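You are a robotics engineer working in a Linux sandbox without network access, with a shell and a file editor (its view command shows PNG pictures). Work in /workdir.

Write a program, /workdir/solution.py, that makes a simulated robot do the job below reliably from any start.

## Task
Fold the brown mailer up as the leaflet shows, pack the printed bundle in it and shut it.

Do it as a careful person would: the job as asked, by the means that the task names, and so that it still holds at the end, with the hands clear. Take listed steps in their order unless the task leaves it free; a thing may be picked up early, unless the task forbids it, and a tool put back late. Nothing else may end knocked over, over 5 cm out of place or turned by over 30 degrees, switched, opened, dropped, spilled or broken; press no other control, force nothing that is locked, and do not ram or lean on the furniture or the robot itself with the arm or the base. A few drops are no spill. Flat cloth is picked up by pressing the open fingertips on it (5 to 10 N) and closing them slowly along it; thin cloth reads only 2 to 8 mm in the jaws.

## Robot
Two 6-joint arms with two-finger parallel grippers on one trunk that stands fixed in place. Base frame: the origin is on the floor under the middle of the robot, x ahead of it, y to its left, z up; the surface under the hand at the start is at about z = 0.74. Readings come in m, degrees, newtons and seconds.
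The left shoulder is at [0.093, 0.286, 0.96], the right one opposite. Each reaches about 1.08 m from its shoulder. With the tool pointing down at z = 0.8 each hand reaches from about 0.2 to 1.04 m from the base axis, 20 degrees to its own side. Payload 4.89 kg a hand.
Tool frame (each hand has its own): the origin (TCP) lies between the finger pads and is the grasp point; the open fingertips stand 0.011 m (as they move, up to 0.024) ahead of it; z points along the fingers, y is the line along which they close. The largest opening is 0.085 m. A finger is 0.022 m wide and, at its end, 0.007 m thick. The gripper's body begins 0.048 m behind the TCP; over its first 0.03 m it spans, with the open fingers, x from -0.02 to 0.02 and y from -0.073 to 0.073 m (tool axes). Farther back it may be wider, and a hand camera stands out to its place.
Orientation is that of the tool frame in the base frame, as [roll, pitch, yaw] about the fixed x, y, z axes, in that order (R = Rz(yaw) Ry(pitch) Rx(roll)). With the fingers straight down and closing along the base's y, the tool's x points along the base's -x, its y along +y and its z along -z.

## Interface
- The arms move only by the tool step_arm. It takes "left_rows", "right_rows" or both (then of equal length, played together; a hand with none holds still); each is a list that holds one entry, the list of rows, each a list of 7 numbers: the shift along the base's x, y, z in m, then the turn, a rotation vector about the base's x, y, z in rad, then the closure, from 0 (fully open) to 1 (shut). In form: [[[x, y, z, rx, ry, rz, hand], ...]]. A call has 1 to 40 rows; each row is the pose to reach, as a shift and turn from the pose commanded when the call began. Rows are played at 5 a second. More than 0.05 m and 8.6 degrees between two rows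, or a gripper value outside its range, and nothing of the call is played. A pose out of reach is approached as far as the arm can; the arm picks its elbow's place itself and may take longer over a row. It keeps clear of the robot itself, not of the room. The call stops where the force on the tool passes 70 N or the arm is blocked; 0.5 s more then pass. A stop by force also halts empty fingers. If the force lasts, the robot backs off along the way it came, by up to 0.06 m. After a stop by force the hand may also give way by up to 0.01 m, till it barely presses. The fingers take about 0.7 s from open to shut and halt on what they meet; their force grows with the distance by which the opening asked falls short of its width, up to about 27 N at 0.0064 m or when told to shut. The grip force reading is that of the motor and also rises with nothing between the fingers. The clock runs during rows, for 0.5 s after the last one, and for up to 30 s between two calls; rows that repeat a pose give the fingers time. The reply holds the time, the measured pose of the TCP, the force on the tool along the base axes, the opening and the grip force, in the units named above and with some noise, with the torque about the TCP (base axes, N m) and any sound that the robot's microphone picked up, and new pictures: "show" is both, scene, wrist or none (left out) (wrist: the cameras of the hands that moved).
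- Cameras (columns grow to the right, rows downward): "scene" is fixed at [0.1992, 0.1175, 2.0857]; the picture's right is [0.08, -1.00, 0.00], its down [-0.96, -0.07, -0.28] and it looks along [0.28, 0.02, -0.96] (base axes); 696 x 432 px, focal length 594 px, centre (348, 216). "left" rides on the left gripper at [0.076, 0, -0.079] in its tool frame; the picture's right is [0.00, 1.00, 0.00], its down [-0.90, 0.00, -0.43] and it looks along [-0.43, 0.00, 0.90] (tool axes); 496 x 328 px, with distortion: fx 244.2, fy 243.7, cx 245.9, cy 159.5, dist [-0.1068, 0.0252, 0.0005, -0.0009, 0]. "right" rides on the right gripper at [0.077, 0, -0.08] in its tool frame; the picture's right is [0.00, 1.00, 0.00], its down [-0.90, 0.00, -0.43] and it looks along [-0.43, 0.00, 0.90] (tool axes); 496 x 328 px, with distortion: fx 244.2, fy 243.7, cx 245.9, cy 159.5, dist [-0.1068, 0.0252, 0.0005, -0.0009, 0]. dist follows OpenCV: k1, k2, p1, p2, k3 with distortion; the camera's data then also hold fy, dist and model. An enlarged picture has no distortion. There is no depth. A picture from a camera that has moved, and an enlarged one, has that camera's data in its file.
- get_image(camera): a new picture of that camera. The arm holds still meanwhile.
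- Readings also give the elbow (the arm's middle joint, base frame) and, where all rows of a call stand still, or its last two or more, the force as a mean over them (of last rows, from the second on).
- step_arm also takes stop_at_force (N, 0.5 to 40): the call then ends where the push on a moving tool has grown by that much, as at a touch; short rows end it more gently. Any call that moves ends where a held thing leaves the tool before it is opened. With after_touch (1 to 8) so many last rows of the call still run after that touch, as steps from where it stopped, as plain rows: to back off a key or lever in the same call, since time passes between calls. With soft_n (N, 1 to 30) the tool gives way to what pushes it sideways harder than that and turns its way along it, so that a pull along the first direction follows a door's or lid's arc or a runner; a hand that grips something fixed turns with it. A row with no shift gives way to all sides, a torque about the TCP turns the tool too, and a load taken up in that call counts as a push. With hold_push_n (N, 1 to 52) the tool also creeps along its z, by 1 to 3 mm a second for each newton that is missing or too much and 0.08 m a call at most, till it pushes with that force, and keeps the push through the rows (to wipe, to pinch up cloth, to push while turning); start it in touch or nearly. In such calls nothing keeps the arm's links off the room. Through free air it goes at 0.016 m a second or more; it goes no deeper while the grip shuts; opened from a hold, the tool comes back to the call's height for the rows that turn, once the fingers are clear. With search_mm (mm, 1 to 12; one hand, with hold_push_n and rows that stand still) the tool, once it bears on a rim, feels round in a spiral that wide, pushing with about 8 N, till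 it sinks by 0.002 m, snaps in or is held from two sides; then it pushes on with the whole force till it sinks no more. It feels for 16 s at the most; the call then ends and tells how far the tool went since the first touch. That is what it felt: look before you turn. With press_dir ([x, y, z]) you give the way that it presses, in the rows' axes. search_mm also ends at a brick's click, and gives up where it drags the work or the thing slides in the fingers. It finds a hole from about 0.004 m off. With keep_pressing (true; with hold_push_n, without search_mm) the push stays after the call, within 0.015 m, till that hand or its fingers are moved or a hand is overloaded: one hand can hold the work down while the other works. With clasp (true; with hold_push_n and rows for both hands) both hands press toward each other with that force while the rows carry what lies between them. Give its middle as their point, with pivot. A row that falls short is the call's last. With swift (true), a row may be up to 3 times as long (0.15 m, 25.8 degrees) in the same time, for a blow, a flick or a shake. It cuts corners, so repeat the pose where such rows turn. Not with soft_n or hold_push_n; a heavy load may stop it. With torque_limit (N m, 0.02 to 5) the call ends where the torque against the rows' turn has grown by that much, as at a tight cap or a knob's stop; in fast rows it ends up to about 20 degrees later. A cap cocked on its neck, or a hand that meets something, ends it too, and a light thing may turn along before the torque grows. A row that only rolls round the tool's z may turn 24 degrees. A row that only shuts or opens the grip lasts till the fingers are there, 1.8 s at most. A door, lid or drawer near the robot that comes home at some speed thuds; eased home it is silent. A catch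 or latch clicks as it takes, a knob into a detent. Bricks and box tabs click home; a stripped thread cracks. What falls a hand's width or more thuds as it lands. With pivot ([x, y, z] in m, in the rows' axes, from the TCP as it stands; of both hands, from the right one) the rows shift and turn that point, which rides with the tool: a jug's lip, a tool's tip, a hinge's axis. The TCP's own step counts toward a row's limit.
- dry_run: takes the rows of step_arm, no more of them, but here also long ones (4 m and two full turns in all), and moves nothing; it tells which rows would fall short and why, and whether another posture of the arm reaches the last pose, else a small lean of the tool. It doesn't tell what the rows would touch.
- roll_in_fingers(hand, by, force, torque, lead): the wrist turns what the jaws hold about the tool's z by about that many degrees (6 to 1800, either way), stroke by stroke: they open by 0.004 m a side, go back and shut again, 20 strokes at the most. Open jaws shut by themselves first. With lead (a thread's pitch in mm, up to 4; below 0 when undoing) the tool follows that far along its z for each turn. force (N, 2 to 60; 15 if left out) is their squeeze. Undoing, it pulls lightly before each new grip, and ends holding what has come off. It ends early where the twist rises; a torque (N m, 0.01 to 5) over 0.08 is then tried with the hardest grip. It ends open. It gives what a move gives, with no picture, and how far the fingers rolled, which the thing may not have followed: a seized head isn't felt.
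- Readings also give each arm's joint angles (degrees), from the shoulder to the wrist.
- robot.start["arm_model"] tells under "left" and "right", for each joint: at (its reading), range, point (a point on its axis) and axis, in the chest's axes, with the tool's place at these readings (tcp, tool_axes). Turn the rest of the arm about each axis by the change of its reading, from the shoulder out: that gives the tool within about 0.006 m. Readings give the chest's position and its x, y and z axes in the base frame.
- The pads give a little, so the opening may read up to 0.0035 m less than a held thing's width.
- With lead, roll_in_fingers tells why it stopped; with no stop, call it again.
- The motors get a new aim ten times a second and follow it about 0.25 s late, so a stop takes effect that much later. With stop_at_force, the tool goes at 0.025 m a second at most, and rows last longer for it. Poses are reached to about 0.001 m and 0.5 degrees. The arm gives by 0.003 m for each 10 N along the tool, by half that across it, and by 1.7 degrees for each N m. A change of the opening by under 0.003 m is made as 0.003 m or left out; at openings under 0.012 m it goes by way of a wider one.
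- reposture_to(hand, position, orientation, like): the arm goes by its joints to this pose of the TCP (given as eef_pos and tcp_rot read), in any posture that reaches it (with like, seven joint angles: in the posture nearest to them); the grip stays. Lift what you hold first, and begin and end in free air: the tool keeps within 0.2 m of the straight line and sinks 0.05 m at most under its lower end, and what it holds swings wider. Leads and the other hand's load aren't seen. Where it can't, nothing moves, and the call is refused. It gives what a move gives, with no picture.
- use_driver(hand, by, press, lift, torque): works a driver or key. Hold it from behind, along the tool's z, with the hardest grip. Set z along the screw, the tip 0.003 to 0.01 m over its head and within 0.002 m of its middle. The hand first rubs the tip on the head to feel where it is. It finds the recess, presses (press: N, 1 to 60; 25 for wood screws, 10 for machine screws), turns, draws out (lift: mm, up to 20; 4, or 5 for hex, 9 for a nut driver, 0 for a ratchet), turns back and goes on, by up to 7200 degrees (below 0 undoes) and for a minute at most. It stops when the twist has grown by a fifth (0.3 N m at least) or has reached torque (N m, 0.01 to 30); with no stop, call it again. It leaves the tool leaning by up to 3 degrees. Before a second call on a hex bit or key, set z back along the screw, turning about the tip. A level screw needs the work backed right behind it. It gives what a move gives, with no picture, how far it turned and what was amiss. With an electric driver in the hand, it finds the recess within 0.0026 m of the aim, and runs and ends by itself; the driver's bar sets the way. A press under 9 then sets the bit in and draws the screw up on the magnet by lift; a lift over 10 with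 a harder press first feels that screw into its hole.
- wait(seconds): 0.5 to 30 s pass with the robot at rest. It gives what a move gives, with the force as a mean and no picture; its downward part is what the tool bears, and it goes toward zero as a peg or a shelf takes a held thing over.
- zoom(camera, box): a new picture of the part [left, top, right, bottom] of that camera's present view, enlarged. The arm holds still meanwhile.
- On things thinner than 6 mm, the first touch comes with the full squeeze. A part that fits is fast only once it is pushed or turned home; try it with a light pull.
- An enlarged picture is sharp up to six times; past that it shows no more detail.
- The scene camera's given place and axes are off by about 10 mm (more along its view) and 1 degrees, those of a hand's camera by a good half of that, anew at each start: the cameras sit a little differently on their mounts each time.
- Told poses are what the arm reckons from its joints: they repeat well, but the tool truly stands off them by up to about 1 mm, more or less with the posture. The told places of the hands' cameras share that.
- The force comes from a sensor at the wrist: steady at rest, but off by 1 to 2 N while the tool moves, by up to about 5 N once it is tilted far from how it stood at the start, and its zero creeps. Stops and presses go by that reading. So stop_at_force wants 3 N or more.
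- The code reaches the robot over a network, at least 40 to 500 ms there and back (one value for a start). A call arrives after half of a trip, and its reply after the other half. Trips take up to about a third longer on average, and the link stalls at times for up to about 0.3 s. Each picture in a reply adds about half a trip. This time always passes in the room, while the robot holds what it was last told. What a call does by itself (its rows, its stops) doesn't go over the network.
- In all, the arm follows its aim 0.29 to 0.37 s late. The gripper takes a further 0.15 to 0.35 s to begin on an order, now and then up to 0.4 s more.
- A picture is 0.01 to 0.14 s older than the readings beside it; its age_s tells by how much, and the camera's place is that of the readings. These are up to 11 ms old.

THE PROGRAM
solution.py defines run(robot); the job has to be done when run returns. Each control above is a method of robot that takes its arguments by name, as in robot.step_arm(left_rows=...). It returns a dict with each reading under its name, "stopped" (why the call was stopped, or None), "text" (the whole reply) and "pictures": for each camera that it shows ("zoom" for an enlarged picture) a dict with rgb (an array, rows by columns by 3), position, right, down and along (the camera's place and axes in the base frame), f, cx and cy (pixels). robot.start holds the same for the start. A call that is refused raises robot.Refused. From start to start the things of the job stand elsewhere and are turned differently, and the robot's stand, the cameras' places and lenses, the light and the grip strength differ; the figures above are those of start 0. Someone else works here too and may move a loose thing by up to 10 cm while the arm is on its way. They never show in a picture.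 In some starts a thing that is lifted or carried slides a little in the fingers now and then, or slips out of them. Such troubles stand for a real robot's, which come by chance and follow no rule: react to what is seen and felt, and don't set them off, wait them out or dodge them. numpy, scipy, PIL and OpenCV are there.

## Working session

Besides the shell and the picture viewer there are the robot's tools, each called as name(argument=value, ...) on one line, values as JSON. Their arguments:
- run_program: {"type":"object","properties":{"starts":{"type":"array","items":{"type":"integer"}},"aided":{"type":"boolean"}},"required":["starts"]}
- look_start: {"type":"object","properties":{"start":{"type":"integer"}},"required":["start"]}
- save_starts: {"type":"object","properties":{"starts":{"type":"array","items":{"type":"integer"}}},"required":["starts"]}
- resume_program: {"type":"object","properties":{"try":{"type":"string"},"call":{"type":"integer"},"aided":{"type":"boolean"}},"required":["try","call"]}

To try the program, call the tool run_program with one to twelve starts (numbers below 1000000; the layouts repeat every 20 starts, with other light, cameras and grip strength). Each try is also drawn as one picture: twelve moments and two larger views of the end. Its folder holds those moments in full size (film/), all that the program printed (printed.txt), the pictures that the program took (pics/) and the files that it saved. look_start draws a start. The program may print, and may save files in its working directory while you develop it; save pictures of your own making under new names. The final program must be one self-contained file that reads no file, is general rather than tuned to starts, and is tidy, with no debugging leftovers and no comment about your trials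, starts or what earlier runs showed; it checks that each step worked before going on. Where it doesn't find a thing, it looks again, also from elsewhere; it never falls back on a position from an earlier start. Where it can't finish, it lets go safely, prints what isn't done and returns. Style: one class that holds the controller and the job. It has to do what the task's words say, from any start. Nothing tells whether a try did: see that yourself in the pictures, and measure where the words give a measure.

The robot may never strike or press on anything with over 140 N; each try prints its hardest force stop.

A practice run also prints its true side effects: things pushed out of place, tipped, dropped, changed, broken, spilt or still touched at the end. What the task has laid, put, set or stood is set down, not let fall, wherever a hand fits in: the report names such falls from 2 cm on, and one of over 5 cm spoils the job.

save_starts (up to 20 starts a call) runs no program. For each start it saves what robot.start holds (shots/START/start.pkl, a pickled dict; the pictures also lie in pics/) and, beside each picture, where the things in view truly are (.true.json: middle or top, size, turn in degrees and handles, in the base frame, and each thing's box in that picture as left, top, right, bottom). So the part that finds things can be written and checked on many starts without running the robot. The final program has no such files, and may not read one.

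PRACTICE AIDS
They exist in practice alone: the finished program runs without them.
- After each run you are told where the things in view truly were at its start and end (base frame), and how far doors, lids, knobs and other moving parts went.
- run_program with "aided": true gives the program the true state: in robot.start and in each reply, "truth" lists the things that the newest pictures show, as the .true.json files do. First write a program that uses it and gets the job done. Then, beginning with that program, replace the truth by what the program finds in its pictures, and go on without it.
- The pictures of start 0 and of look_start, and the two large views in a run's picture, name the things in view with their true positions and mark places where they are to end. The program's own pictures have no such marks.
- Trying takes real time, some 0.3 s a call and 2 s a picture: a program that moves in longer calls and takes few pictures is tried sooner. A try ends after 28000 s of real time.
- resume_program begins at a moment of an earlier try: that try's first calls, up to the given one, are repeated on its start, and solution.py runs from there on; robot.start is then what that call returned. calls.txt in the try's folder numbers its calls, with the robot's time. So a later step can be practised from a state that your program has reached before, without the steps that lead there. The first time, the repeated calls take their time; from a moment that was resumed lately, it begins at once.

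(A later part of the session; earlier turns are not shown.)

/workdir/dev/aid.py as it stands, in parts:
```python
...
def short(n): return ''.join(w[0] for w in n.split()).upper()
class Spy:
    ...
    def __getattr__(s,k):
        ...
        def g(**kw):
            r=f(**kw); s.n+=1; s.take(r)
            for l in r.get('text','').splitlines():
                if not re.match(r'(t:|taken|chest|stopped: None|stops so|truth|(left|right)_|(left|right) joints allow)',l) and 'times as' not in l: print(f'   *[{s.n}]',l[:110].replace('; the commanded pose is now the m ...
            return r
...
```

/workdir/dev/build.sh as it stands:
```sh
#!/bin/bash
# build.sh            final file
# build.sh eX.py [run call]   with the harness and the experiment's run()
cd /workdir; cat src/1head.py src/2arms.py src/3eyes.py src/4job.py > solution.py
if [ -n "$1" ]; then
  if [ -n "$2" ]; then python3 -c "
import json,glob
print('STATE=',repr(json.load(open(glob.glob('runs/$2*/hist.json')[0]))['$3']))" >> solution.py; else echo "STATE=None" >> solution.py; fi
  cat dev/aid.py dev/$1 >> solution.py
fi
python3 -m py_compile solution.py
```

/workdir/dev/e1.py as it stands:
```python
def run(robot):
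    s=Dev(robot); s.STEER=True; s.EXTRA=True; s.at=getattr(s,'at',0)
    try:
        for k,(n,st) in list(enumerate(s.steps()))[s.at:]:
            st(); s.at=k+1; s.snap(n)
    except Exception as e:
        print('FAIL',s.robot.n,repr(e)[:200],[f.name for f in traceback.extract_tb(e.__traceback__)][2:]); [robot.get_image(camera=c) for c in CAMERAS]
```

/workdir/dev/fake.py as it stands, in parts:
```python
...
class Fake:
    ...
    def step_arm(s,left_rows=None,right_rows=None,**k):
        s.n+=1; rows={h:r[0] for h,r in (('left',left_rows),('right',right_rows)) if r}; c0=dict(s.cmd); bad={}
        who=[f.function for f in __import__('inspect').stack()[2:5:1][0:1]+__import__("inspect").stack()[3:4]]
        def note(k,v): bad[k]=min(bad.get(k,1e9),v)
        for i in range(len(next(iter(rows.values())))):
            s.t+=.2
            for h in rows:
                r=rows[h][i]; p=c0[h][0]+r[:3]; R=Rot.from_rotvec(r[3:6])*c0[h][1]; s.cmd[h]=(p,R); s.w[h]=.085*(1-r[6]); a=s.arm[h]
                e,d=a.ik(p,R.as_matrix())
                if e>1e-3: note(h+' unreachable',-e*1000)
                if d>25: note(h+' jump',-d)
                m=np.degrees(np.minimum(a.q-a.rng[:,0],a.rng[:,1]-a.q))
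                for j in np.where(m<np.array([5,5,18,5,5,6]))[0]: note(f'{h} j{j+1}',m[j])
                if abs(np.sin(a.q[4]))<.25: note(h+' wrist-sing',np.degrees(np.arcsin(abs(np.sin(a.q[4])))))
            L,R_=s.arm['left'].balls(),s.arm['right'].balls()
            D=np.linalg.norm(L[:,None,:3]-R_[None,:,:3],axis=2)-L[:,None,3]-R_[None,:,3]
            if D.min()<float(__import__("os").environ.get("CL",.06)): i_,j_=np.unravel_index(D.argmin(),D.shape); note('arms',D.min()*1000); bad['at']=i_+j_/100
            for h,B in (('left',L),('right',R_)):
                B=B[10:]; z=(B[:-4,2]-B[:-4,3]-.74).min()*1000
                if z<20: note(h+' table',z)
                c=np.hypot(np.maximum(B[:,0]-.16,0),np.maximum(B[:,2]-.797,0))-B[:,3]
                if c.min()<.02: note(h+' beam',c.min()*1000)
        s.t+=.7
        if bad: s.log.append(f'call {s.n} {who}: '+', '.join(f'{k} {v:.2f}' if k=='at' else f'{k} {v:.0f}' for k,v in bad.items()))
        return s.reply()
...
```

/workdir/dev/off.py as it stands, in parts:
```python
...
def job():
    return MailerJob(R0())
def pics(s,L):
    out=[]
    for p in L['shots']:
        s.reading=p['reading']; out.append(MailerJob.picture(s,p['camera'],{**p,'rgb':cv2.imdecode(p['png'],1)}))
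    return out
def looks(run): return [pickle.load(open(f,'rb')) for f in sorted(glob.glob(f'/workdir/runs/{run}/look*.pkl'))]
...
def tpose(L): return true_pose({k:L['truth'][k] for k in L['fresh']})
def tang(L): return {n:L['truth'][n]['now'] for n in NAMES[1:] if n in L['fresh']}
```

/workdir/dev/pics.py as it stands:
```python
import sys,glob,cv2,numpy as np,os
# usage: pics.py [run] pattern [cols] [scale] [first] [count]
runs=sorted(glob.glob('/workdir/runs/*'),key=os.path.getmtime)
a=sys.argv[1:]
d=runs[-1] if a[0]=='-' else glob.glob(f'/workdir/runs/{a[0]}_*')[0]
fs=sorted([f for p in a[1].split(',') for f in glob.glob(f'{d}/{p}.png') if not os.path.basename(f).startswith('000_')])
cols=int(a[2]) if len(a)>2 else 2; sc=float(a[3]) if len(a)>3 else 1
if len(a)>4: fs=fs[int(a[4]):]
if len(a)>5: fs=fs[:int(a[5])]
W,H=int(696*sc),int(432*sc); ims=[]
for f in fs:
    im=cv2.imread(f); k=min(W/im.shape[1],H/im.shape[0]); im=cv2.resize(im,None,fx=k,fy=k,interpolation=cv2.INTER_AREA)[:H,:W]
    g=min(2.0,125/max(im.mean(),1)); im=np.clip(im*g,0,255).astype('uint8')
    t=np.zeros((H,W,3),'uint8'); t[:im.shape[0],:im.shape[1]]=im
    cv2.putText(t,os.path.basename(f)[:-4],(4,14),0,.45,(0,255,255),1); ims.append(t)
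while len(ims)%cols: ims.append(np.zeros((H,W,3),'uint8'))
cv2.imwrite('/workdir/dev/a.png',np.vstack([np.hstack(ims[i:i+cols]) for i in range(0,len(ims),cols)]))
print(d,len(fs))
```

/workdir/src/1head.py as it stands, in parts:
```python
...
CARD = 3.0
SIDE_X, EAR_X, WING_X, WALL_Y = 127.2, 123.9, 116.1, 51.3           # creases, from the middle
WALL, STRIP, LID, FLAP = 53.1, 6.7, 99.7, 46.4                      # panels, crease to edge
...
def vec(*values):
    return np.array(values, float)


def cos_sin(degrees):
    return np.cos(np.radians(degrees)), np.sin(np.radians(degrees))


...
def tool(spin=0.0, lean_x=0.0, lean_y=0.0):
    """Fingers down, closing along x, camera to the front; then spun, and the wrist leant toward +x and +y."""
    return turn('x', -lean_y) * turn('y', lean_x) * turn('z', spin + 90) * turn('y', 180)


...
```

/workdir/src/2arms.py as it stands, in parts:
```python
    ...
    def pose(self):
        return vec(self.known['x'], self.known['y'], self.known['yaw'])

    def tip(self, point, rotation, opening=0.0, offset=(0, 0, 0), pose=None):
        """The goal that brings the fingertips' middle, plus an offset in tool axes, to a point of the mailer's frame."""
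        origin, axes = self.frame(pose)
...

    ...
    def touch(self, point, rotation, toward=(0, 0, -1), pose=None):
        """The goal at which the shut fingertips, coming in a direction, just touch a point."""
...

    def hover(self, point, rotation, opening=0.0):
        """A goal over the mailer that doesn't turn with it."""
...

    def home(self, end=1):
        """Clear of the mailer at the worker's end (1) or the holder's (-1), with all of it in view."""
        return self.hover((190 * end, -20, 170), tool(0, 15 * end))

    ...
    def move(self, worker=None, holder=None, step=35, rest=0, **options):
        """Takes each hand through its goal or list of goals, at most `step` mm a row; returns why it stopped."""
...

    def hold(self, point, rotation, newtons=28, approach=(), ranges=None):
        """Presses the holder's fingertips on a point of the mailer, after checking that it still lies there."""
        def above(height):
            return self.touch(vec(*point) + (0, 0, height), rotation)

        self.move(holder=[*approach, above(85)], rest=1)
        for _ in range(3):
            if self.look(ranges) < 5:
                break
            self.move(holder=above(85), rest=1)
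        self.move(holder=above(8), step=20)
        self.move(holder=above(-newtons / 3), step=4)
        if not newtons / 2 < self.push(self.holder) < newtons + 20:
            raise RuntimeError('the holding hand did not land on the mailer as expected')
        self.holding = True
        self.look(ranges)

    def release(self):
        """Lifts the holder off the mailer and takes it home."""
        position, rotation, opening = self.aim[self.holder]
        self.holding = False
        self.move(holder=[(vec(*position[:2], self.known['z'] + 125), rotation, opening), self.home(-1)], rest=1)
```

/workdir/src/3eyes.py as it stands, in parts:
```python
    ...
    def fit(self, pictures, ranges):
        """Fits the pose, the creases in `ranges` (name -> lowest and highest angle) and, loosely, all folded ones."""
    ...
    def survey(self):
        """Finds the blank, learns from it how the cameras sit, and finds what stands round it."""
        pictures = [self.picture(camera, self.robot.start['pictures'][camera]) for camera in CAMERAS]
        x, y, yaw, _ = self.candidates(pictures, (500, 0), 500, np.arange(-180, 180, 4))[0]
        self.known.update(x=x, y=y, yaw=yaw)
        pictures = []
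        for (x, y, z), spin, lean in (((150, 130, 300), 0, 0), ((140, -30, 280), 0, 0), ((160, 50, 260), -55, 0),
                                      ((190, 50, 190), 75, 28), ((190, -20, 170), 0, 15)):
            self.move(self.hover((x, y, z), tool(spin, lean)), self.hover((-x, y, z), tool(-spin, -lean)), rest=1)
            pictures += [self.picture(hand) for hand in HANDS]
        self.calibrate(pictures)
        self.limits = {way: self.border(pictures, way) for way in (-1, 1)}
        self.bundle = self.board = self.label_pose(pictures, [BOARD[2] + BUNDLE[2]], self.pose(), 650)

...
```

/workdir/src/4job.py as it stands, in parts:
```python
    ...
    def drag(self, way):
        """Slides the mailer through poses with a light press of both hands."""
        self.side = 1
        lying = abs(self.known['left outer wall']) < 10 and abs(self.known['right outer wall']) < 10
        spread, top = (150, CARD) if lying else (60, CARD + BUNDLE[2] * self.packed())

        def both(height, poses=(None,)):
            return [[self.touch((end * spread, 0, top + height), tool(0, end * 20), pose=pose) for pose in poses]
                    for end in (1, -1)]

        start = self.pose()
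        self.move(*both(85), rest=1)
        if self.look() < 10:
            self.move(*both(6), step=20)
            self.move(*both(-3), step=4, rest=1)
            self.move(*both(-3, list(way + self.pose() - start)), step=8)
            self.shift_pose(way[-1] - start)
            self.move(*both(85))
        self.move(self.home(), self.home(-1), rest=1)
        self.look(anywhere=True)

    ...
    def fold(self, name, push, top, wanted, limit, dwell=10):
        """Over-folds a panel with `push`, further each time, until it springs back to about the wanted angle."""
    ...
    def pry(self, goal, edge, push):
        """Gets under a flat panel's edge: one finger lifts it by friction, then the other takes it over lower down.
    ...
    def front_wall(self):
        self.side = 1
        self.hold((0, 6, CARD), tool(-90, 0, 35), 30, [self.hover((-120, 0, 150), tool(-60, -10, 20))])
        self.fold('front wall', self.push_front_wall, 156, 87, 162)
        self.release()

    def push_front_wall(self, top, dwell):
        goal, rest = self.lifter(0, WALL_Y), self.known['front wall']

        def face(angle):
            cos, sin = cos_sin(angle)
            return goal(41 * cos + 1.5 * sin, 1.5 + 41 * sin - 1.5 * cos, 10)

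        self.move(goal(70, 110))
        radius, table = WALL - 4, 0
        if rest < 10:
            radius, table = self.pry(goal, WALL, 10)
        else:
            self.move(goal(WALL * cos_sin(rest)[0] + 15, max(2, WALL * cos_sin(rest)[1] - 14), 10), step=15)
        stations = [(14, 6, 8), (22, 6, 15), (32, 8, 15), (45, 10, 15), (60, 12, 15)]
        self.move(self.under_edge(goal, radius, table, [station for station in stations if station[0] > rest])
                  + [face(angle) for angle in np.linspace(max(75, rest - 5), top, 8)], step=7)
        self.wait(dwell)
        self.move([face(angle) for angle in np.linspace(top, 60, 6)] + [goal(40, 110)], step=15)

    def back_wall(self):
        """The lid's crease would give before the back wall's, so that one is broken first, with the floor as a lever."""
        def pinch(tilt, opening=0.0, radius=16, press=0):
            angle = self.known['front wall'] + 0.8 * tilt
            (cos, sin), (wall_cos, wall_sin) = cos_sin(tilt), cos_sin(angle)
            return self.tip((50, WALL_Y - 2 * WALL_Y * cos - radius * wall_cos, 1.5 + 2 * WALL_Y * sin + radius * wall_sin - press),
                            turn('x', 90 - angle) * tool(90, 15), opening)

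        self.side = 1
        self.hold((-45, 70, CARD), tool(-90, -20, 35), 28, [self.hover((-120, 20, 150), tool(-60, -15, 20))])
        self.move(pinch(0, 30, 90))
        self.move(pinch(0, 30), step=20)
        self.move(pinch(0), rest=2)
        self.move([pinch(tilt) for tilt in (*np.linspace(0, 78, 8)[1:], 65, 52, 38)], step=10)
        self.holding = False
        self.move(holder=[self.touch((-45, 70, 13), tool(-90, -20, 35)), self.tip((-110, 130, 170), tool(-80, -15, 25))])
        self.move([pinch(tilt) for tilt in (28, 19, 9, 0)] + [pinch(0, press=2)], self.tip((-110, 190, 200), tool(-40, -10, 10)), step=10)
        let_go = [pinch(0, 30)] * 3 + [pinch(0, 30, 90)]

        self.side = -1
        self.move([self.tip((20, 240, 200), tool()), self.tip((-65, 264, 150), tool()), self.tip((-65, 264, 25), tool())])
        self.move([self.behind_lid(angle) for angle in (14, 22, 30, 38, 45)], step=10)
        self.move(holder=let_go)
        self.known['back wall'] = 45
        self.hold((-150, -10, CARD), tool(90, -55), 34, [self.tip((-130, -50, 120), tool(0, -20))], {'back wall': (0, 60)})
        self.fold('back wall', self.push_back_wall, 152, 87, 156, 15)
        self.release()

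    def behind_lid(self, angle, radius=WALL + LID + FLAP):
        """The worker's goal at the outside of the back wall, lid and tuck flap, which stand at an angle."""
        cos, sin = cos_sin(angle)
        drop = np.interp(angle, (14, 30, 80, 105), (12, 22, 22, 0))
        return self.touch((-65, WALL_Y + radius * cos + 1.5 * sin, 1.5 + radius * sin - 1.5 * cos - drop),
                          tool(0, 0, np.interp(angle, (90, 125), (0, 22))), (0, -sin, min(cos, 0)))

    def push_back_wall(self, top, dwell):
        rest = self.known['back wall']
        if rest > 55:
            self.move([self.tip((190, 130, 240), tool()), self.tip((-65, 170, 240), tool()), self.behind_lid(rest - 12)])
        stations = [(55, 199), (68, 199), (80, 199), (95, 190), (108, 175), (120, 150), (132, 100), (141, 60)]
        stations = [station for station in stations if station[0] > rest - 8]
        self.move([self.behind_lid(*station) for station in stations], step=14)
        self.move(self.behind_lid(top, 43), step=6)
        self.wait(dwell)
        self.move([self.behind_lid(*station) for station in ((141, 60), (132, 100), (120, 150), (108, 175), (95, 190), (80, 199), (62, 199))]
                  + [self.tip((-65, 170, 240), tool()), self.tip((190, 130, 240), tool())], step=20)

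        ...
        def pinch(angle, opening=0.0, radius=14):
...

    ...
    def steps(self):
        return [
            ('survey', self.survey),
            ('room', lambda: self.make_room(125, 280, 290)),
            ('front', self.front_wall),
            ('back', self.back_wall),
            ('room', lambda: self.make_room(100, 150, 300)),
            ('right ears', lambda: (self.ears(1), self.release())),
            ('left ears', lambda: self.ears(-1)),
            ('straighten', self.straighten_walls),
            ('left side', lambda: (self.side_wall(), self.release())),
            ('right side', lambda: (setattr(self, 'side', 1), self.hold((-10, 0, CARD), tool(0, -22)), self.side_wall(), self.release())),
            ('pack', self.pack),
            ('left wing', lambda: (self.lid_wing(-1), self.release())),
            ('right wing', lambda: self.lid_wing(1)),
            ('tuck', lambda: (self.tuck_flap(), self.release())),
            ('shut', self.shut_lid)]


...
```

resume_program(try="046_start0", call=35, aided=true)

```text
start 0: the program ran to its end; ended at 88 s after 19 calls; force stops 0; side effects: pk box is still touched; picture: runs/047_start0/film.png
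truly, at the start (base frame, m): brown mailer middle [0.491, 0.186, 0.741], turned -111.0 degrees; printed bundle middle [0.544, -0.158, 0.766], turned 76.0 degrees; brown mailer inside top [0.495, 0.185, 0.743], turned -111.0 degrees; bundle board middle [0.544, -0.158, 0.743], turned -14.0 degrees; brown mailer right lid wing middle [0.586, 0.004, 0.741], turned to 0.0 degrees (shut 90.0, open 0.0); brown mailer right back ear middle [0.509, 0.022, 0.741], turned to 0.0 degrees (shut 90.0, open 0.0); brown mailer right inner wall middle [0.413, -0.012, 0.741], turned to 0.0 degrees (shut 90.0, open 0.0); brown mailer right wall top middle [0.424, 0.015, 0.741], turned to 0.0 degrees (shut 90.0, open 0.0); brown mailer right outer wall middle [0.435, 0.043, 0.741], turned to -0.0 degrees (shut 90.0, open 0.0); brown mailer left front ear middle [0.473, 0.35, 0.741], turned to -0.0 degrees (shut 90.0, open 0.0); brown mailer left wall top middle [0.558, 0.357, 0.741], turned to 0.0 degrees (shut 90.0, open 0.0); brown mailer left inner wall middle [0.569, 0.384, 0.741], turned to 0.0 degrees (shut 90.0, open 0.0); brown mailer left outer wall middle [0.547, 0.33, 0.741], turned to -0.0 degrees (shut 90.0, open 0.0); brown mailer left back ear middle [0.616, 0.294, 0.741], turned to 0.0 degrees (shut 90.0, open 0.0); brown mailer lid middle [0.635, 0.13, 0.741], turned to -0.0 degrees (shut 90.0, open 0.0); brown mailer right front ear middle [0.366, 0.078, 0.741], turned to -0.0 degrees (shut 90.0, open 0.0)
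truly, at the end (base frame, m): brown mailer middle [0.475, 0.275, 0.741], turned -90.0 degrees; printed bundle middle [0.544, -0.158, 0.766], turned 76.0 degrees; brown mailer inside top [0.479, 0.275, 0.743], turned -90.0 degrees; brown mailer front wall middle [0.419, 0.275, 0.767], turned to 79.7 degrees (shut 90.0, open 0.0); brown mailer back wall middle [0.554, 0.275, 0.741], turned to -0.0 degrees (shut 90.0, open 0.0); brown mailer lid middle [0.63, 0.275, 0.742], turned to 0.0 degrees (shut 90.0, open 0.0); brown mailer left outer wall middle [0.476, 0.429, 0.742], turned to 0.0 degrees (shut 90.0, open 0.0); brown mailer right outer wall middle [0.475, 0.121, 0.742], turned to 0.0 degrees (shut 90.0, open 0.0); brown mailer left back ear middle [0.553, 0.421, 0.742], turned to 0.0 degrees (shut 90.0, open 0.0); brown mailer right back ear middle [0.552, 0.129, 0.742], turned to 0.1 degrees (shut 90.0, open 0.0); brown mailer left front ear middle [0.418, 0.422, 0.766], turned to -5.8 degrees (shut 90.0, open 0.0); brown mailer right front ear middle [0.417, 0.129, 0.766], turned to -5.8 degrees (shut 90.0, open 0.0); brown mailer left wall top middle [0.476, 0.459, 0.742], turned to 0.1 degrees (shut 90.0, open 0.0); brown mailer right wall top middle [0.475, 0.091, 0.742], turned to 0.1 degrees (shut 90.0, open 0.0); brown mailer right lid wing middle [0.63, 0.14, 0.742], turned to 0.0 degrees (shut 90.0, open 0.0); brown mailer left inner wall middle [0.476, 0.488, 0.742], turned to 0.0 degrees (shut 90.0, open 0.0)
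truly, parts that move: brown mailer right lid wing turns from 90 (shut) to 0 (open) degrees: 0 at the start, 0 to 0 on the way, 0 at the end; brown mailer right back ear turns from 90 (shut) to 0 (open) degrees: 0 at the start, 0 to 0.1 on the way, 0.1 at the end; brown mailer right inner wall turns from 90 (shut) to 0 (open) degrees: 0 at the start, 0 to 0 on the way, 0 at the end; brown mailer right wall top turns from 90 (shut) to 0 (open) degrees: 0 at the start, 0 to 0.1 on the way, 0.1 at the end; brown mailer right outer wall turns from 90 (shut) to 0 (open) degrees: -0 at the start, -0 to -0 on the way, 0 at the end; brown mailer left front ear turns from 90 (shut) to 0 (open) degrees: -0 at the start, -19.8 to -0 on the way, -5.8 at the end; brown mailer left wall top turns from 90 (shut) to 0 (open) degrees: 0 at the start, 0 to 0.1 on the way, 0.1 at the end; brown mailer left inner wall turns from 90 (shut) to 0 (open) degrees: 0 at the start, 0 to 0 on the way, 0 at the end
== held @42 t=60
  43 [  -0.2 -132.1  110. ] W[0 1 -0] H[-1 -4 24] FW 0 [ 0.4 -1.   0.3]
  44 [   1.5 -124.    69.8] W[-1 0 -0] H[-1 -4 24] FW 0 [ 0.4 -1.   0.3]
  45 [   1.4 -124.3    5.3] W[-0 1 0] H[-1 -4 23] FW 0 [ 0.4 -1.   0.3]
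  46 [   1.5 -123.7    1. ] W[1 -0 4] H[-1 -4 24] FW 0 [ 0.4 -1.   0.3]
  47 [   1.4 -118.1    1.3] W[1 -10 1] H[-0 -1 22] FW 0 [0.3 0.2 0.3]
  48 [   1.4 -117.8    1.3] W[1 -10 2] H[-0 -0 21] FW 0 [0.3 0.2 0.3]
  49 [   1.5 -117.2    3.8] W[0 -5 -1] H[3 2 22] FW 6 [0.3 0.8 0.5]
  50 [   0.4 -114.8    1. ] W[-1 -8 -2] H[2 1 21] FW 5 [0.3 1.  0.3]
  51 [ -1.  -26.2  25. ] W[1 -5 12] H[0 8 19] FW 143 [0.1 6.2 0.3]
   *[53] stopped in row 5 (right hand): the held thing left the tool
  54 [  -0.2 -102.7  109.5] W[-0 0 -1] H[-1 5 24] FW 80 [0.1 6.  0.3]
```

```bash
cd /workdir && cat > dev/ev.py <<'E'
"ev.py run...: refit the logged looks offline"
from off import *
for run in sys.argv[1:]:
    for L in looks(run):
        if L['tag']!='look' or len(L['shots'])!=3: continue
        s=job(); P=pics(s,L); T=tang(L); p=tpose(L); w=1 if L['side']>0 else 0; out=[]
        for sel in ((0,1),(1-w,2),(0,1,2)):
            s.known=dict(L['before']); a=s.fit([P[i] for i in sel],L['ranges']); e=s.pose()-p
            out.append(' '.join(f"{s.known[n]-T.get(n,np.nan):+.0f}" for n in L['ranges'])+f' p{np.abs(e*(1,1,2)).max():.1f} a{a:.2f}')
        print(run[-7:],L['n'],*[f"{short(n)} {T.get(n,np.nan):.0f}" for n in L['ranges']],'|',' | '.join(out))
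E
cd dev && python3 ev.py 046_start4 046_start0 046_start12
```

```text
_start4 59 FW 85 | -7 p0.9 a0.86 | -0 p0.3 a0.92 | -1 p0.3 a0.81
_start4 96 BW 28 | -1 p0.7 a0.75 | -1 p0.8 a0.87 | -1 p0.6 a0.81
_start4 107 BW 28 | -1 p0.6 a0.75 | -2 p1.0 a0.86 | -1 p0.5 a0.83
_start4 118 BW 28 | -1 p0.5 a0.75 | -2 p0.9 a0.85 | -1 p0.5 a0.83
_start4 129 BW 28 | -1 p0.4 a0.74 | -2 p0.6 a0.85 | -2 p0.3 a0.84
_start0 59 FW 0 | -2 p0.7 a0.94 | -1 p1.4 a0.95 | -1 p0.9 a0.96
_start0 77 FW 87 | +5 p0.6 a0.72 | +0 p1.3 a0.86 | +1 p0.8 a0.78
start12 70 FW 86 | -0 p0.6 a0.74 | +1 p0.8 a0.89 | +0 p0.7 a0.80
start12 107 BW 28 | +0 p1.1 a0.73 | -1 p0.5 a0.79 | +0 p0.8 a0.77
start12 118 BW 28 | +0 p1.0 a0.71 | -1 p0.4 a0.78 | +0 p0.8 a0.78
start12 129 BW 28 | +0 p0.9 a0.74 | -1 p0.3 a0.79 | +0 p0.7 a0.77
start12 140 BW 28 | +0 p1.1 a0.74 | -1 p0.6 a0.78 | +0 p0.9 a0.77
```

```bash
cd /workdir && python3 - <<'E'
p='src/4job.py'; t=open(p).read()
a=t.index("        self.side = 1\n        self.hold((-45, 70, CARD)"); b=t.index("        self.fold('back wall'")
t=t[:a]+'''        self.side = -1
        self.hold((-45, 70, CARD), tool(-90, -20, 35), 28, [self.hover((-120, 20, 150), tool(-80, -15, 20))])
        self.move(pinch(0, 30, 90))
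        self.move(pinch(0, 30), step=20)
        self.move(pinch(0), rest=2)
        self.move([pinch(tilt) for tilt in (*np.linspace(0, 78, 8)[1:], 65, 52, 38)], step=10)
        self.move(holder=[self.touch((-45, 70, 13), tool(-90, -20, 35)), self.tip((-130, 90, 160), tool(-80, -25, 15)),
                          self.tip((-220, 0, 170), tool(0, -25)), self.tip((-200, -10, 130), tool(90, -45))])
        self.move([pinch(tilt) for tilt in (28, 19, 9, 0)] + [pinch(0, press=2)], step=10)
        self.press((-150, -10, CARD), tool(90, -55), 34)
        self.move([pinch(0, 30)] * 3 + [pinch(0, 30, 90), self.home()], rest=1)
        self.known['back wall'] = 28
        self.look({'back wall': (0, 60)})
'''+t[b:]
a=t.index("        rest = self.known['back wall']\n        if rest > 55:"); b=t.index("        stations = [station for station in stations if station[0] > rest - 8]")
t=t[:a]+'''        rest = self.known['back wall']
        cos, sin = cos_sin(rest)
        beyond = WALL_Y + (WALL + LID + FLAP) * cos + 20
        self.move([self.tip((190, 130, 240), tool()), self.tip((-65, max(beyond, 170), 240 if rest > 45 else 150), tool())]
                  + [self.tip((-65, beyond, 199 * sin - 25), tool())] * (rest <= 45) + [self.behind_lid(rest - 4 if rest <= 45 else rest - 12)])
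        stations = [(30, 199), (38, 199), (46, 199), (55, 199), (68, 199), (80, 199), (95, 190), (108, 175), (120, 150), (132, 100), (141, 60)]
'''+t[b:]
t=t.replace("if station[0] > rest - 8]","if station[0] > rest - 4]")
t=t.replace("""tool(-90, 0, 35), 30, [self.hover((-120, 0, 150), tool(-60, -10, 20))])""","""tool(-90, 0, 35), 40, [self.hover((-120, 0, 150), tool(-80, -10, 20))])""")
t=t.replace("self.pry(goal, WALL, 10)","self.pry(goal, WALL, 13)")
open(p,'w').write(t)
p='src/2arms.py'; t=open(p).read()
t=t.replace("return self.hover((190 * end, -20, 170), tool(0, 15 * end))","return self.hover((200 * end, 10, 200), tool(75 * end, 25 * end))")
a=t.index("    def hold(self"); b=t.index("    def release(self")
t=t[:a]+'''    def hold(self, point, rotation, newtons=28, approach=(), ranges=None):
        """Holds the mailer down at a point, after checking that it still lies there."""
        self.move(holder=[*approach, self.touch(vec(*point) + (0, 0, 85), rotation)], rest=1)
        for _ in range(3):
            if self.look(ranges) < 5:
                break
            self.move(holder=self.touch(vec(*point) + (0, 0, 85), rotation), rest=1)
        self.press(point, rotation, newtons)
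        self.look(ranges)

    def press(self, point, rotation, newtons):
        """Presses the holder's fingertips on a point of the mailer."""
        depth = newtons / 3
        self.move(holder=self.touch(vec(*point) + (0, 0, 8), rotation), step=20)
        self.move(holder=self.touch(vec(*point) - (0, 0, depth), rotation), step=4)
        if not newtons / 2 < self.push(self.holder) < newtons + 20:
            raise RuntimeError('the holding hand did not land on the mailer as expected')
        depth += (newtons - self.push(self.holder)) / 3
        self.move(holder=self.touch(vec(*point) - (0, 0, depth), rotation))
        self.holding = True

'''+t[b:]
open(p,'w').write(t)
p='src/3eyes.py'; t=open(p).read()
t=t.replace("""((150, 130, 300), 0, 0), ((140, -30, 280), 0, 0), ((160, 50, 260), -55, 0),
                                      ((190, 50, 190), 75, 28), ((190, -20, 170), 0, 15)):""","""((150, 130, 300), 0, 0), ((140, -30, 280), 0, 0), ((160, 50, 260), -55, 0),
                                      ((190, -20, 170), 0, 15), ((190, 50, 190), 75, 28)):""")
open(p,'w').write(t)
E
cat > dev/dry.py <<'E'
"kinematic dry check of the new program: dry.py x,y ... | dry.py map"
import sys,io,contextlib
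from off import *
import fake
class Dry(MailerJob):
    def look(s,ranges=None,anywhere=False):
        for n,(lo,hi) in (ranges or {}).items():
            if lo==-60: continue
            if hi==124: s.known[n]=(70 if s.cnt.setdefault('f'+n,0)==0 and AGAIN else 88); s.cnt['f'+n]=1
            elif hi==60: s.known[n]=28
            elif hi==104: s.known[n]=80
            elif hi==100 or hi==94: s.known[n]=90
        return 0
    def push(s,h): return 19 if sys._getframe(1).f_code.co_name!='press' else sys._getframe(1).f_locals['newtons']
    def look_at_bundle(s,hs): s.bundle=(*s.bundle[:3],hs[-1],1)
    def survey(s):
        s.cnt={}; s.known.update(x=s.XY[0],y=s.XY[1],yaw=-90); s.bundle=s.board=(BUN[0],s.XY[1]+BUN[1],BUN[2],46,1); s.limits={1:None,-1:None}
        for (x, y, z), spin, lean in (((150, 130, 300), 0, 0), ((140, -30, 280), 0, 0), ((160, 50, 260), -55, 0), ((190, -20, 170), 0, 15),((190, 50, 190), 75, 28)):
            s.move(s.hover((x, y, z), tool(spin, lean)), s.hover((-x, y, z), tool(-spin, -lean)), rest=1)
    def make_room(s,*a): s.drag(np.array([s.pose()]))
AGAIN=os.environ.get('AGAIN'); BUN=eval(os.environ.get('BUN','(480,-380,20)'))
def one(XY):
    f=fake.Fake(); s=Dry(f); s.XY=XY; out=[]
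    for n,st in s.steps():
        k=len(f.log); st(); out.append((n,f.log[k:]))
    return out,f.n,f.t
if __name__=='__main__':
    import multiprocessing as mp
    XY=[eval(a) for a in sys.argv[1:]] if sys.argv[1]!='map' else [(x,y) for x in (330,380,440,510) for y in (60,140,220,300)]
    for xy,(out,n,t) in zip(XY,mp.Pool(2).map(one,XY)):
        print('==',xy,n,round(t))
        for name,log in out:
            w={}
            for l in log:
                fn=l.split("'")[3]
                for it in l.split(']: ')[1].split(', '):
                    k,v=it.rsplit(' ',1)
                    if k!='at': w[fn+':'+k]=min(w.get(fn+':'+k,1e9),float(v))
            if w: print('  ',name,*[f'{k} {v:.0f};' for k,v in w.items()])
E
cd dev; python3 - <<'E'
t=open('fake.py').read()
t=t.replace("""for j in np.where(m<np.array([5,5,18,5,5,6]))[0]: note(f'{h} j{j+1}',m[j])""","""for j in np.where(m<np.array([5,5,4,5,5,6]))[0]: note(f'{h[0]}j{j+1}',m[j])
                if np.degrees(a.q[2])<22: note(h[0]+'straight',np.degrees(a.q[2]))""")
open('fake.py','w').write(t)
E
time CL=.02 AGAIN=1 python3 dry.py map
```

```text
== (330, 60) 252 954
   front pry:right beam 17; push_front_wall:right beam 2; push_front_wall:arms 11;
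   left ears push_ear:lj3 -4;
   left side pry:lj3 3; raise_side:lj3 4;
   left wing push_wing:lj3 3;
== (330, 140) 252 954
   front pry:right beam 17; push_front_wall:right beam 2; push_front_wall:arms 11;
   back back_wall:lj3 3;
   left ears push_ear:lj3 -11;
   straighten straighten_walls:lj3 -1;
   left side pry:lj3 -1; raise_side:lj3 4;
   right wing hold:lj3 1; press:lj3 -6;
   tuck release:lj3 -5;
   shut shut_lid:lj3 0;
== (330, 220) 252 954
   front pry:right beam 17; push_front_wall:right beam 2; push_front_wall:arms 11;
   back back_wall:lj3 -3;
   left ears push_ear:lj3 -57; push_ear:left jump -54; push_ear:left unreachable -84; push_ear:lj4 -56; push_ear:lj2 -21; push_ear:left table -117; push_ear:left beam -2; fold:lj3 -60; fold:lj4 -33;
   straighten straighten_walls:lj3 -73; straighten_walls:lj4 -66; straighten_walls:lj2 1;
   left side raise_side:lj3 -60; raise_side:lj4 -61; pry:lj2 -30; pry:lj3 -43; pry:lj4 -69; pry:left table -159; pry:left beam 12; raise_side:lj2 -36; raise_side:left table -186; raise_side:left beam -29; roll_side:lj3 -60; roll_side:lj4 -70; roll_side:lj2 -28; roll_side:left table -149; roll_side:left beam 4;
   right side hold:lj3 -58; hold:lj4 -50; hold:lj2 -6; hold:left table -26; press:lj2 -35; press:lj3 -42; press:lj4 -72; press:left table -181; raise_side:left table -181; pry:left table -181; roll_side:left table -181; release:lj2 -26; release:lj3 -60; release:lj4 -64; release:left table -139;
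   left wing push_wing:lj3 -71; push_wing:lj4 -45; push_wing:lj2 -17; push_wing:left table -94; fold:lj2 -13; fold:lj3 -60; fold:lj4 -37; fold:left table -70;
   right wing hold:lj3 -57; hold:lj4 -26; press:lj3 -29; press:lj4 -3; press:left unreachable -7;
   tuck release:left jump -38; release:lj3 -60; release:lj4 -29;
   shut shut_lid:lj3 -60; shut_lid:lj4 -42; shut_lid:lj2 0; shut_lid:left table 18;
== (330, 300) 252 954
   front push_front_wall:arms -21; pry:arms -11; pry:right beam 17; push_front_wall:right beam 2; fold:arms 16;
   back back_wall:lj3 -4;
   right ears press:lj3 4;
   left ears push_ear:lj3 -62; push_ear:left jump -52; push_ear:left unreachable -60; push_ear:lj6 6; push_ear:lj4 -51; push_ear:lj2 -22; push_ear:left table -119; push_ear:left beam -33; fold:lj2 -2; fold:lj3 -65; fold:lj4 -35; fold:left table 1; fold:left beam 16;
   straighten straighten_walls:lj3 -75; straighten_walls:lj4 -62; straighten_walls:lj2 2;
   left side raise_side:lj3 -65; raise_side:lj4 -68; raise_side:lj2 -34; pry:lj2 -33; pry:lj3 -45; pry:lj4 -76; pry:left table -171; pry:left beam -23; raise_side:left table -179; raise_side:left beam -45; roll_side:lj3 -65; roll_side:lj4 -68; roll_side:lj2 -26; roll_side:left table -143; roll_side:left beam -19;
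   right side hold:lj3 -62; hold:lj4 -36; hold:lj2 -0; hold:left table 13; press:lj2 -29; press:lj3 -41; press:lj4 -57; press:left table -153; raise_side:left table -153; pry:left table -153; roll_side:left table -153; release:lj2 -19; release:lj3 -65; release:lj4 -49; release:left table -104;
   pack pick_bundle:arms 15; lay_bundle:arms -5;
   left wing push_wing:lj3 -78; push_wing:lj4 -49; push_wing:lj2 -17; push_wing:left table -94; push_wing:left beam 17; fold:lj2 -14; fold:lj3 -65; fold:lj4 -41; fold:left table -76;
   right wing hold:lj3 -62; hold:lj4 -31; press:lj3 -35;
   tuck push_flap:arms 11; release:lj3 -65; release:lj4 -35;
   shut shut_lid:lj3 -65; shut_lid:lj4 -36; shut_lid:lj2 -1; shut_lid:arms 7; shut_lid:left table 12;
== (380, 60) 252 953
   front push_front_wall:right beam 9; push_front_wall:arms 11;
   left ears push_ear:lj3 4;
== (380, 140) 252 953
   front push_front_wall:right beam 9; push_front_wall:arms 11;
   left ears push_ear:lj3 -1;
   right wing press:lj3 1;
   tuck release:lj3 2;
== (380, 220) 252 954
   front push_front_wall:right beam 9; push_front_wall:arms 11;
   left ears push_ear:lj3 -5;
   straighten straighten_walls:lj3 2;
   right wing hold:lj3 3; press:lj3 -6;
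   tuck release:lj3 -4;
== (380, 300) 252 954
   front push_front_wall:right beam 9; push_front_wall:arms 11;
   back back_wall:lj3 3;
   left ears push_ear:lj3 -6;
   straighten straighten_walls:lj3 3;
   right wing press:lj3 -7;
   tuck release:lj3 -3;
== (440, 60) 252 953
   front push_front_wall:arms 11;
== (440, 140) 252 953
   front push_front_wall:arms 11;
== (440, 220) 252 954
   front push_front_wall:arms 11;
== (440, 300) 252 954
   front push_front_wall:arms 11;
   right wing press:lj3 3;
== (510, 60) 252 953
   front push_front_wall:arms 11;
== (510, 140) 252 953
   front push_front_wall:arms 11;
== (510, 220) 252 954
   front push_front_wall:arms 11;
== (510, 300) 252 954
   front push_front_wall:arms 11;
real	1m4.288s
user	1m42.676s
sys	0m0.612s
```

```bash
cd /workdir && sed -i 's/self.make_room(125, 280, 290)/self.make_room(125, 250, 240)/' src/4job.py && sed -i 's/ s.EXTRA=True;//' dev/e1.py && dev/build.sh e1.py
```

```text
(no output)
```

run_program(starts=[0,12], aided=true)

```text
start 0: the program ran to its end; ended at 139 s after 72 calls; force stops 0; side effects: pk box right side is still touched; picture: runs/048_start0/film.png
truly, at the start (base frame, m): brown mailer middle [0.491, 0.186, 0.741], turned -111.0 degrees; printed bundle middle [0.544, -0.158, 0.766], turned 76.0 degrees; brown mailer inside top [0.495, 0.185, 0.743], turned -111.0 degrees; bundle board middle [0.544, -0.158, 0.743], turned -14.0 degrees; brown mailer right lid wing middle [0.586, 0.004, 0.741], turned to 0.0 degrees (shut 90.0, open 0.0); brown mailer right back ear middle [0.509, 0.022, 0.741], turned to 0.0 degrees (shut 90.0, open 0.0); brown mailer right inner wall middle [0.413, -0.012, 0.741], turned to 0.0 degrees (shut 90.0, open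 0.0); brown mailer right wall top middle [0.424, 0.015, 0.741], turned to 0.0 degrees (shut 90.0, open 0.0); brown mailer right outer wall middle [0.435, 0.043, 0.741], turned to -0.0 degrees (shut 90.0, open 0.0); brown mailer left front ear middle [0.473, 0.35, 0.741], turned to -0.0 degrees (shut 90.0, open 0.0); brown mailer left wall top middle [0.558, 0.357, 0.741], turned to 0.0 degrees (shut 90.0, open 0.0); brown mailer left inner wall middle [0.569, 0.384, 0.741], turned to 0.0 degrees (shut 90.0, open 0.0); brown mailer left outer wall middle [0.547, 0.33, 0.741], turned to -0.0 degrees (shut 90.0, open 0.0); brown mailer left back ear middle [0.616, 0.294, 0.741], turned to 0.0 degrees (shut 90.0, open 0.0); brown mailer lid middle [0.635, 0.13, 0.741], turned to -0.0 degrees (shut 90.0, open 0.0); brown mailer right front ear middle [0.366, 0.078, 0.741], turned to -0.0 degrees (shut 90.0, open 0.0)
truly, at the end (base frame, m): brown mailer middle [0.477, 0.224, 0.741], turned -93.0 degrees; printed bundle middle [0.544, -0.158, 0.766], turned 76.0 degrees; brown mailer inside top [0.481, 0.224, 0.743], turned -93.0 degrees; brown mailer right outer wall middle [0.469, 0.071, 0.741], turned to -0.0 degrees (shut 90.0, open 0.0); brown mailer right wall top middle [0.467, 0.041, 0.741], turned to 0.3 degrees (shut 90.0, open 0.0); brown mailer right front ear middle [0.411, 0.082, 0.766], turned to -12.9 degrees (shut 90.0, open 0.0); brown mailer right inner wall middle [0.465, 0.012, 0.742], turned to -0.0 degrees (shut 90.0, open 0.0); brown mailer right back ear middle [0.542, 0.074, 0.754], turned to 0.1 degrees (shut 90.0, open 0.0); brown mailer right lid wing middle [0.611, 0.081, 0.793], turned to 0.2 degrees (shut 90.0, open 0.0); brown mailer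 front wall middle [0.424, 0.227, 0.768], turned to 85.9 degrees (shut 90.0, open 0.0); brown mailer back wall middle [0.552, 0.22, 0.755], turned to 29.5 degrees (shut 90.0, open 0.0); brown mailer left front ear middle [0.427, 0.373, 0.766], turned to -12.9 degrees (shut 90.0, open 0.0); brown mailer left inner wall middle [0.489, 0.437, 0.743], turned to -0.0 degrees (shut 90.0, open 0.0); brown mailer left wall top middle [0.488, 0.408, 0.742], turned to 0.0 degrees (shut 90.0, open 0.0); brown mailer left outer wall middle [0.486, 0.378, 0.742], turned to 0.9 degrees (shut 90.0, open 0.0); brown mailer lid middle [0.618, 0.216, 0.793], turned to 0.4 degrees (shut 90.0, open 0.0)
truly, parts that move: brown mailer right lid wing turns from 90 (shut) to 0 (open) degrees: 0 at the start, 0 to 0.2 on the way, 0.2 at the end; brown mailer right back ear turns from 90 (shut) to 0 (open) degrees: 0 at the start, 0 to 0.1 on the way, 0.1 at the end; brown mailer right inner wall turns from 90 (shut) to 0 (open) degrees: 0 at the start, 0 to 0 on the way, -0 at the end; brown mailer right wall top turns from 90 (shut) to 0 (open) degrees: 0 at the start, 0 to 0.3 on the way, 0.3 at the end; brown mailer right outer wall turns from 90 (shut) to 0 (open) degrees: -0 at the start, -0 to 2.5 on the way, -0 at the end; brown mailer left front ear turns from 90 (shut) to 0 (open) degrees: -0 at the start, -27.9 to -0 on the way, -12.9 at the end; brown mailer left wall top turns from 90 (shut) to 0 (open) degrees: 0 at the start, 0 to 0.1 on the way, 0 at the end; brown mailer left inner wall turns from 90 (shut) to 0 (open) degrees: 0 at the start, 0 to 0 on the way, -0 at the end
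survey err [ 0.8  0.6 -0.2] z 740.0 [  3.1  -4.8 -15.4  -0.1   0.4   0.3] [-1.7 -0.4 -2.8  0.1 -0.4 -0.2]
== survey @15 t=19
 @25  moved 9 -> [472.9 224.3 -93.1]
== room @25 t=40
 @28 pose err [-1.1  1.5 -0.3] 
 @33 pose err [-0.9  1.6 -0.3] 
 FW to 156+10s
   *[44] stopped in row 5 (right hand): the held thing left the tool
 @48 pose err [-1.5  1.7 -0.4] FW 87/87 LFE 0/-13!! RFE 0/-13!! 
== front @49 t=95
 @69 pose err [-1.9 -0.1 -0.3] BW 30/30 
 BW to 152+15s
FAIL 69 TypeError("can't multiply sequence by non-int of type 'numpy.bool'") ['fold', 'fold', 'p', 'push_back_wall']

start 12: the program ran to its end; ended at 110 s after 72 calls; force stops 0; side effects: pk box back is still touched; picture: runs/048_start12/film.png
truly, at the start (base frame, m): brown mailer middle [0.365, 0.148, 0.741], turned -118.0 degrees; printed bundle middle [0.488, -0.154, 0.766], turned 165.0 degrees; brown mailer inside top [0.368, 0.147, 0.743], turned -118.0 degrees; bundle board middle [0.488, -0.154, 0.743], turned 75.0 degrees; brown mailer right lid wing middle [0.438, -0.044, 0.741], turned to 0.0 degrees (shut 90.0, open 0.0); brown mailer tuck flap middle [0.565, 0.041, 0.741], turned to -0.0 degrees (shut 90.0, open 0.0); brown mailer lid middle [0.501, 0.076, 0.741], turned to -0.0 degrees (shut 90.0, open 0.0); mailer leaflet middle [0.736, 0.259, 0.873], turned -77.0 degrees; brown mailer right back ear middle [0.363, -0.017, 0.741], turned to 0.0 degrees (shut 90.0, open 0.0); brown mailer back wall middle [0.434, 0.112, 0.741], turned to -0.0 degrees (shut 90.0, open 0.0); brown mailer left inner wall middle [0.465, 0.336, 0.741], turned to 0.0 degrees (shut 90.0, open 0.0); brown mailer left wall top middle [0.452, 0.311, 0.741], turned to 0.0 degrees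 (shut 90.0, open 0.0); brown mailer left back ear middle [0.501, 0.241, 0.741], turned to 0.0 degrees (shut 90.0, open 0.0); brown mailer left outer wall middle [0.438, 0.284, 0.741], turned to -0.0 degrees (shut 90.0, open 0.0); brown mailer left lid wing middle [0.566, 0.194, 0.741], turned to 0.0 degrees (shut 90.0, open 0.0); brown mailer right outer wall middle [0.292, 0.013, 0.741], turned to -0.0 degrees (shut 90.0, open 0.0)
truly, at the end (base frame, m): brown mailer middle [0.373, 0.187, 0.742], turned -91.0 degrees; printed bundle middle [0.488, -0.154, 0.766], turned 165.0 degrees; brown mailer inside top [0.377, 0.187, 0.743], turned -91.0 degrees; brown mailer back wall middle [0.451, 0.186, 0.741], turned to 0.0 degrees (shut 90.0, open 0.0); brown mailer front wall middle [0.32, 0.188, 0.768], turned to 87.1 degrees (shut 90.0, open 0.0); brown mailer lid middle [0.527, 0.184, 0.741], turned to 0.0 degrees (shut 90.0, open 0.0); brown mailer left front ear middle [0.318, 0.334, 0.766], turned to -12.9 degrees (shut 90.0, open 0.0); brown mailer right back ear middle [0.446, 0.04, 0.742], turned to 0.1 degrees (shut 90.0, open 0.0); brown mailer right lid wing middle [0.525, 0.049, 0.742], turned to 0.0 degrees (shut 90.0, open 0.0); brown mailer left outer wall middle [0.376, 0.341, 0.742], turned to 0.0 degrees (shut 90.0, open 0.0); brown mailer right outer wall middle [0.37, 0.033, 0.742], turned to 0.1 degrees (shut 90.0, open 0.0); brown mailer left wall top middle [0.376, 0.371, 0.742], turned to 0.0 degrees (shut 90.0, open 0.0); brown mailer tuck flap middle [0.6, 0.183, 0.742], turned to 0.0 degrees (shut 90.0, open 0.0); brown mailer right wall top middle [0.369, 0.004, 0.742], turned to 0.1 degrees (shut 90.0, open 0.0); brown mailer left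 back ear middle [0.452, 0.332, 0.742], turned to 0.1 degrees (shut 90.0, open 0.0); brown mailer right front ear middle [0.312, 0.043, 0.766], turned to -12.9 degrees (shut 90.0, open 0.0)
truly, parts that move: brown mailer right lid wing turns from 90 (shut) to 0 (open) degrees: 0 at the start, 0 to 0 on the way, 0 at the end; brown mailer tuck flap turns from 90 (shut) to 0 (open) degrees: -0 at the start, -0 to -0 on the way, 0 at the end; brown mailer lid turns from 90 (shut) to 0 (open) degrees: -0 at the start, -0.1 to -0 on the way, 0 at the end; brown mailer right back ear turns from 90 (shut) to 0 (open) degrees: 0 at the start, 0 to 0.1 on the way, 0.1 at the end; brown mailer back wall turns from 90 (shut) to 0 (open) degrees: -0 at the start, -0 to 0.1 on the way, 0 at the end; brown mailer left inner wall turns from 90 (shut) to 0 (open) degrees: 0 at the start, 0 to 0 on the way, -0 at the end; brown mailer left wall top turns from 90 (shut) to 0 (open) degrees: 0 at the start, 0 to 0.1 on the way, 0 at the end; brown mailer left back ear turns from 90 (shut) to 0 (open) degrees: 0 at the start, 0 to 0.1 on the way, 0.1 at the end
survey err [-0.7  0.  -0.2] z 740.0 [ 1.6 -1.  -2.  -0.1 -0.3 -0.1] [-2.8 -4.  -0.1 -0.   0.1 -0.5]
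== survey @15 t=16
 @25  moved 11 -> [367.3 184.6 -95.1]
== room @35 t=48
 FW to 156+10s
   *[54] stopped in row 5 (right hand): the held thing left the tool
 @58 FW 87/87 LFE 0/-13!! RFE 0/-13!! 
== front @59 t=98
   *[69] left hand out of reach, approached as far as the arm can: row 3 (row 3: the arm would meet the robot's body; s
FAIL 69 RuntimeError('an arm was stopped (left hand out of reach, approached as far as the arm can)') ['move', 'move', 'play']
```

```bash
cd /workdir && python3 - <<'E'
p='dev/aid.py'; t=open(p).read()
t=t.replace("l[:110].replace","l[:190].replace")
open(p,'w').write(t)
E
sed -n 64,72p runs/048_start12/calls.txt; grep -h "robot's body" runs/*/printed.txt | head; python3 dev/pics.py 048_start12 'film/11*' 1 0.6
```

```text
64 104.3 s step_arm
65 105.2 s step_arm
66 105.3 s get_image
67 105.4 s get_image
68 108.4 s step_arm
69 109.7 s step_arm
70 109.8 s get_image
71 109.9 s get_image
72 110.1 s get_image
   *[69] left hand out of reach, approached as far as the arm can: row 3 (row 3: the arm would meet the robot's body; sTraceback (most recent call last):
  File "/workdir/dev/pics.py", line 5, in <module>
    d=runs[-1] if a[0]=='-' else glob.glob(f'/workdir/runs/{a[0]}_*')[0]
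                                 ~~~~~~~~~~~~~~~~~~~~~~~~~~~~~~~~~~~~^^^
IndexError: list index out of range
```

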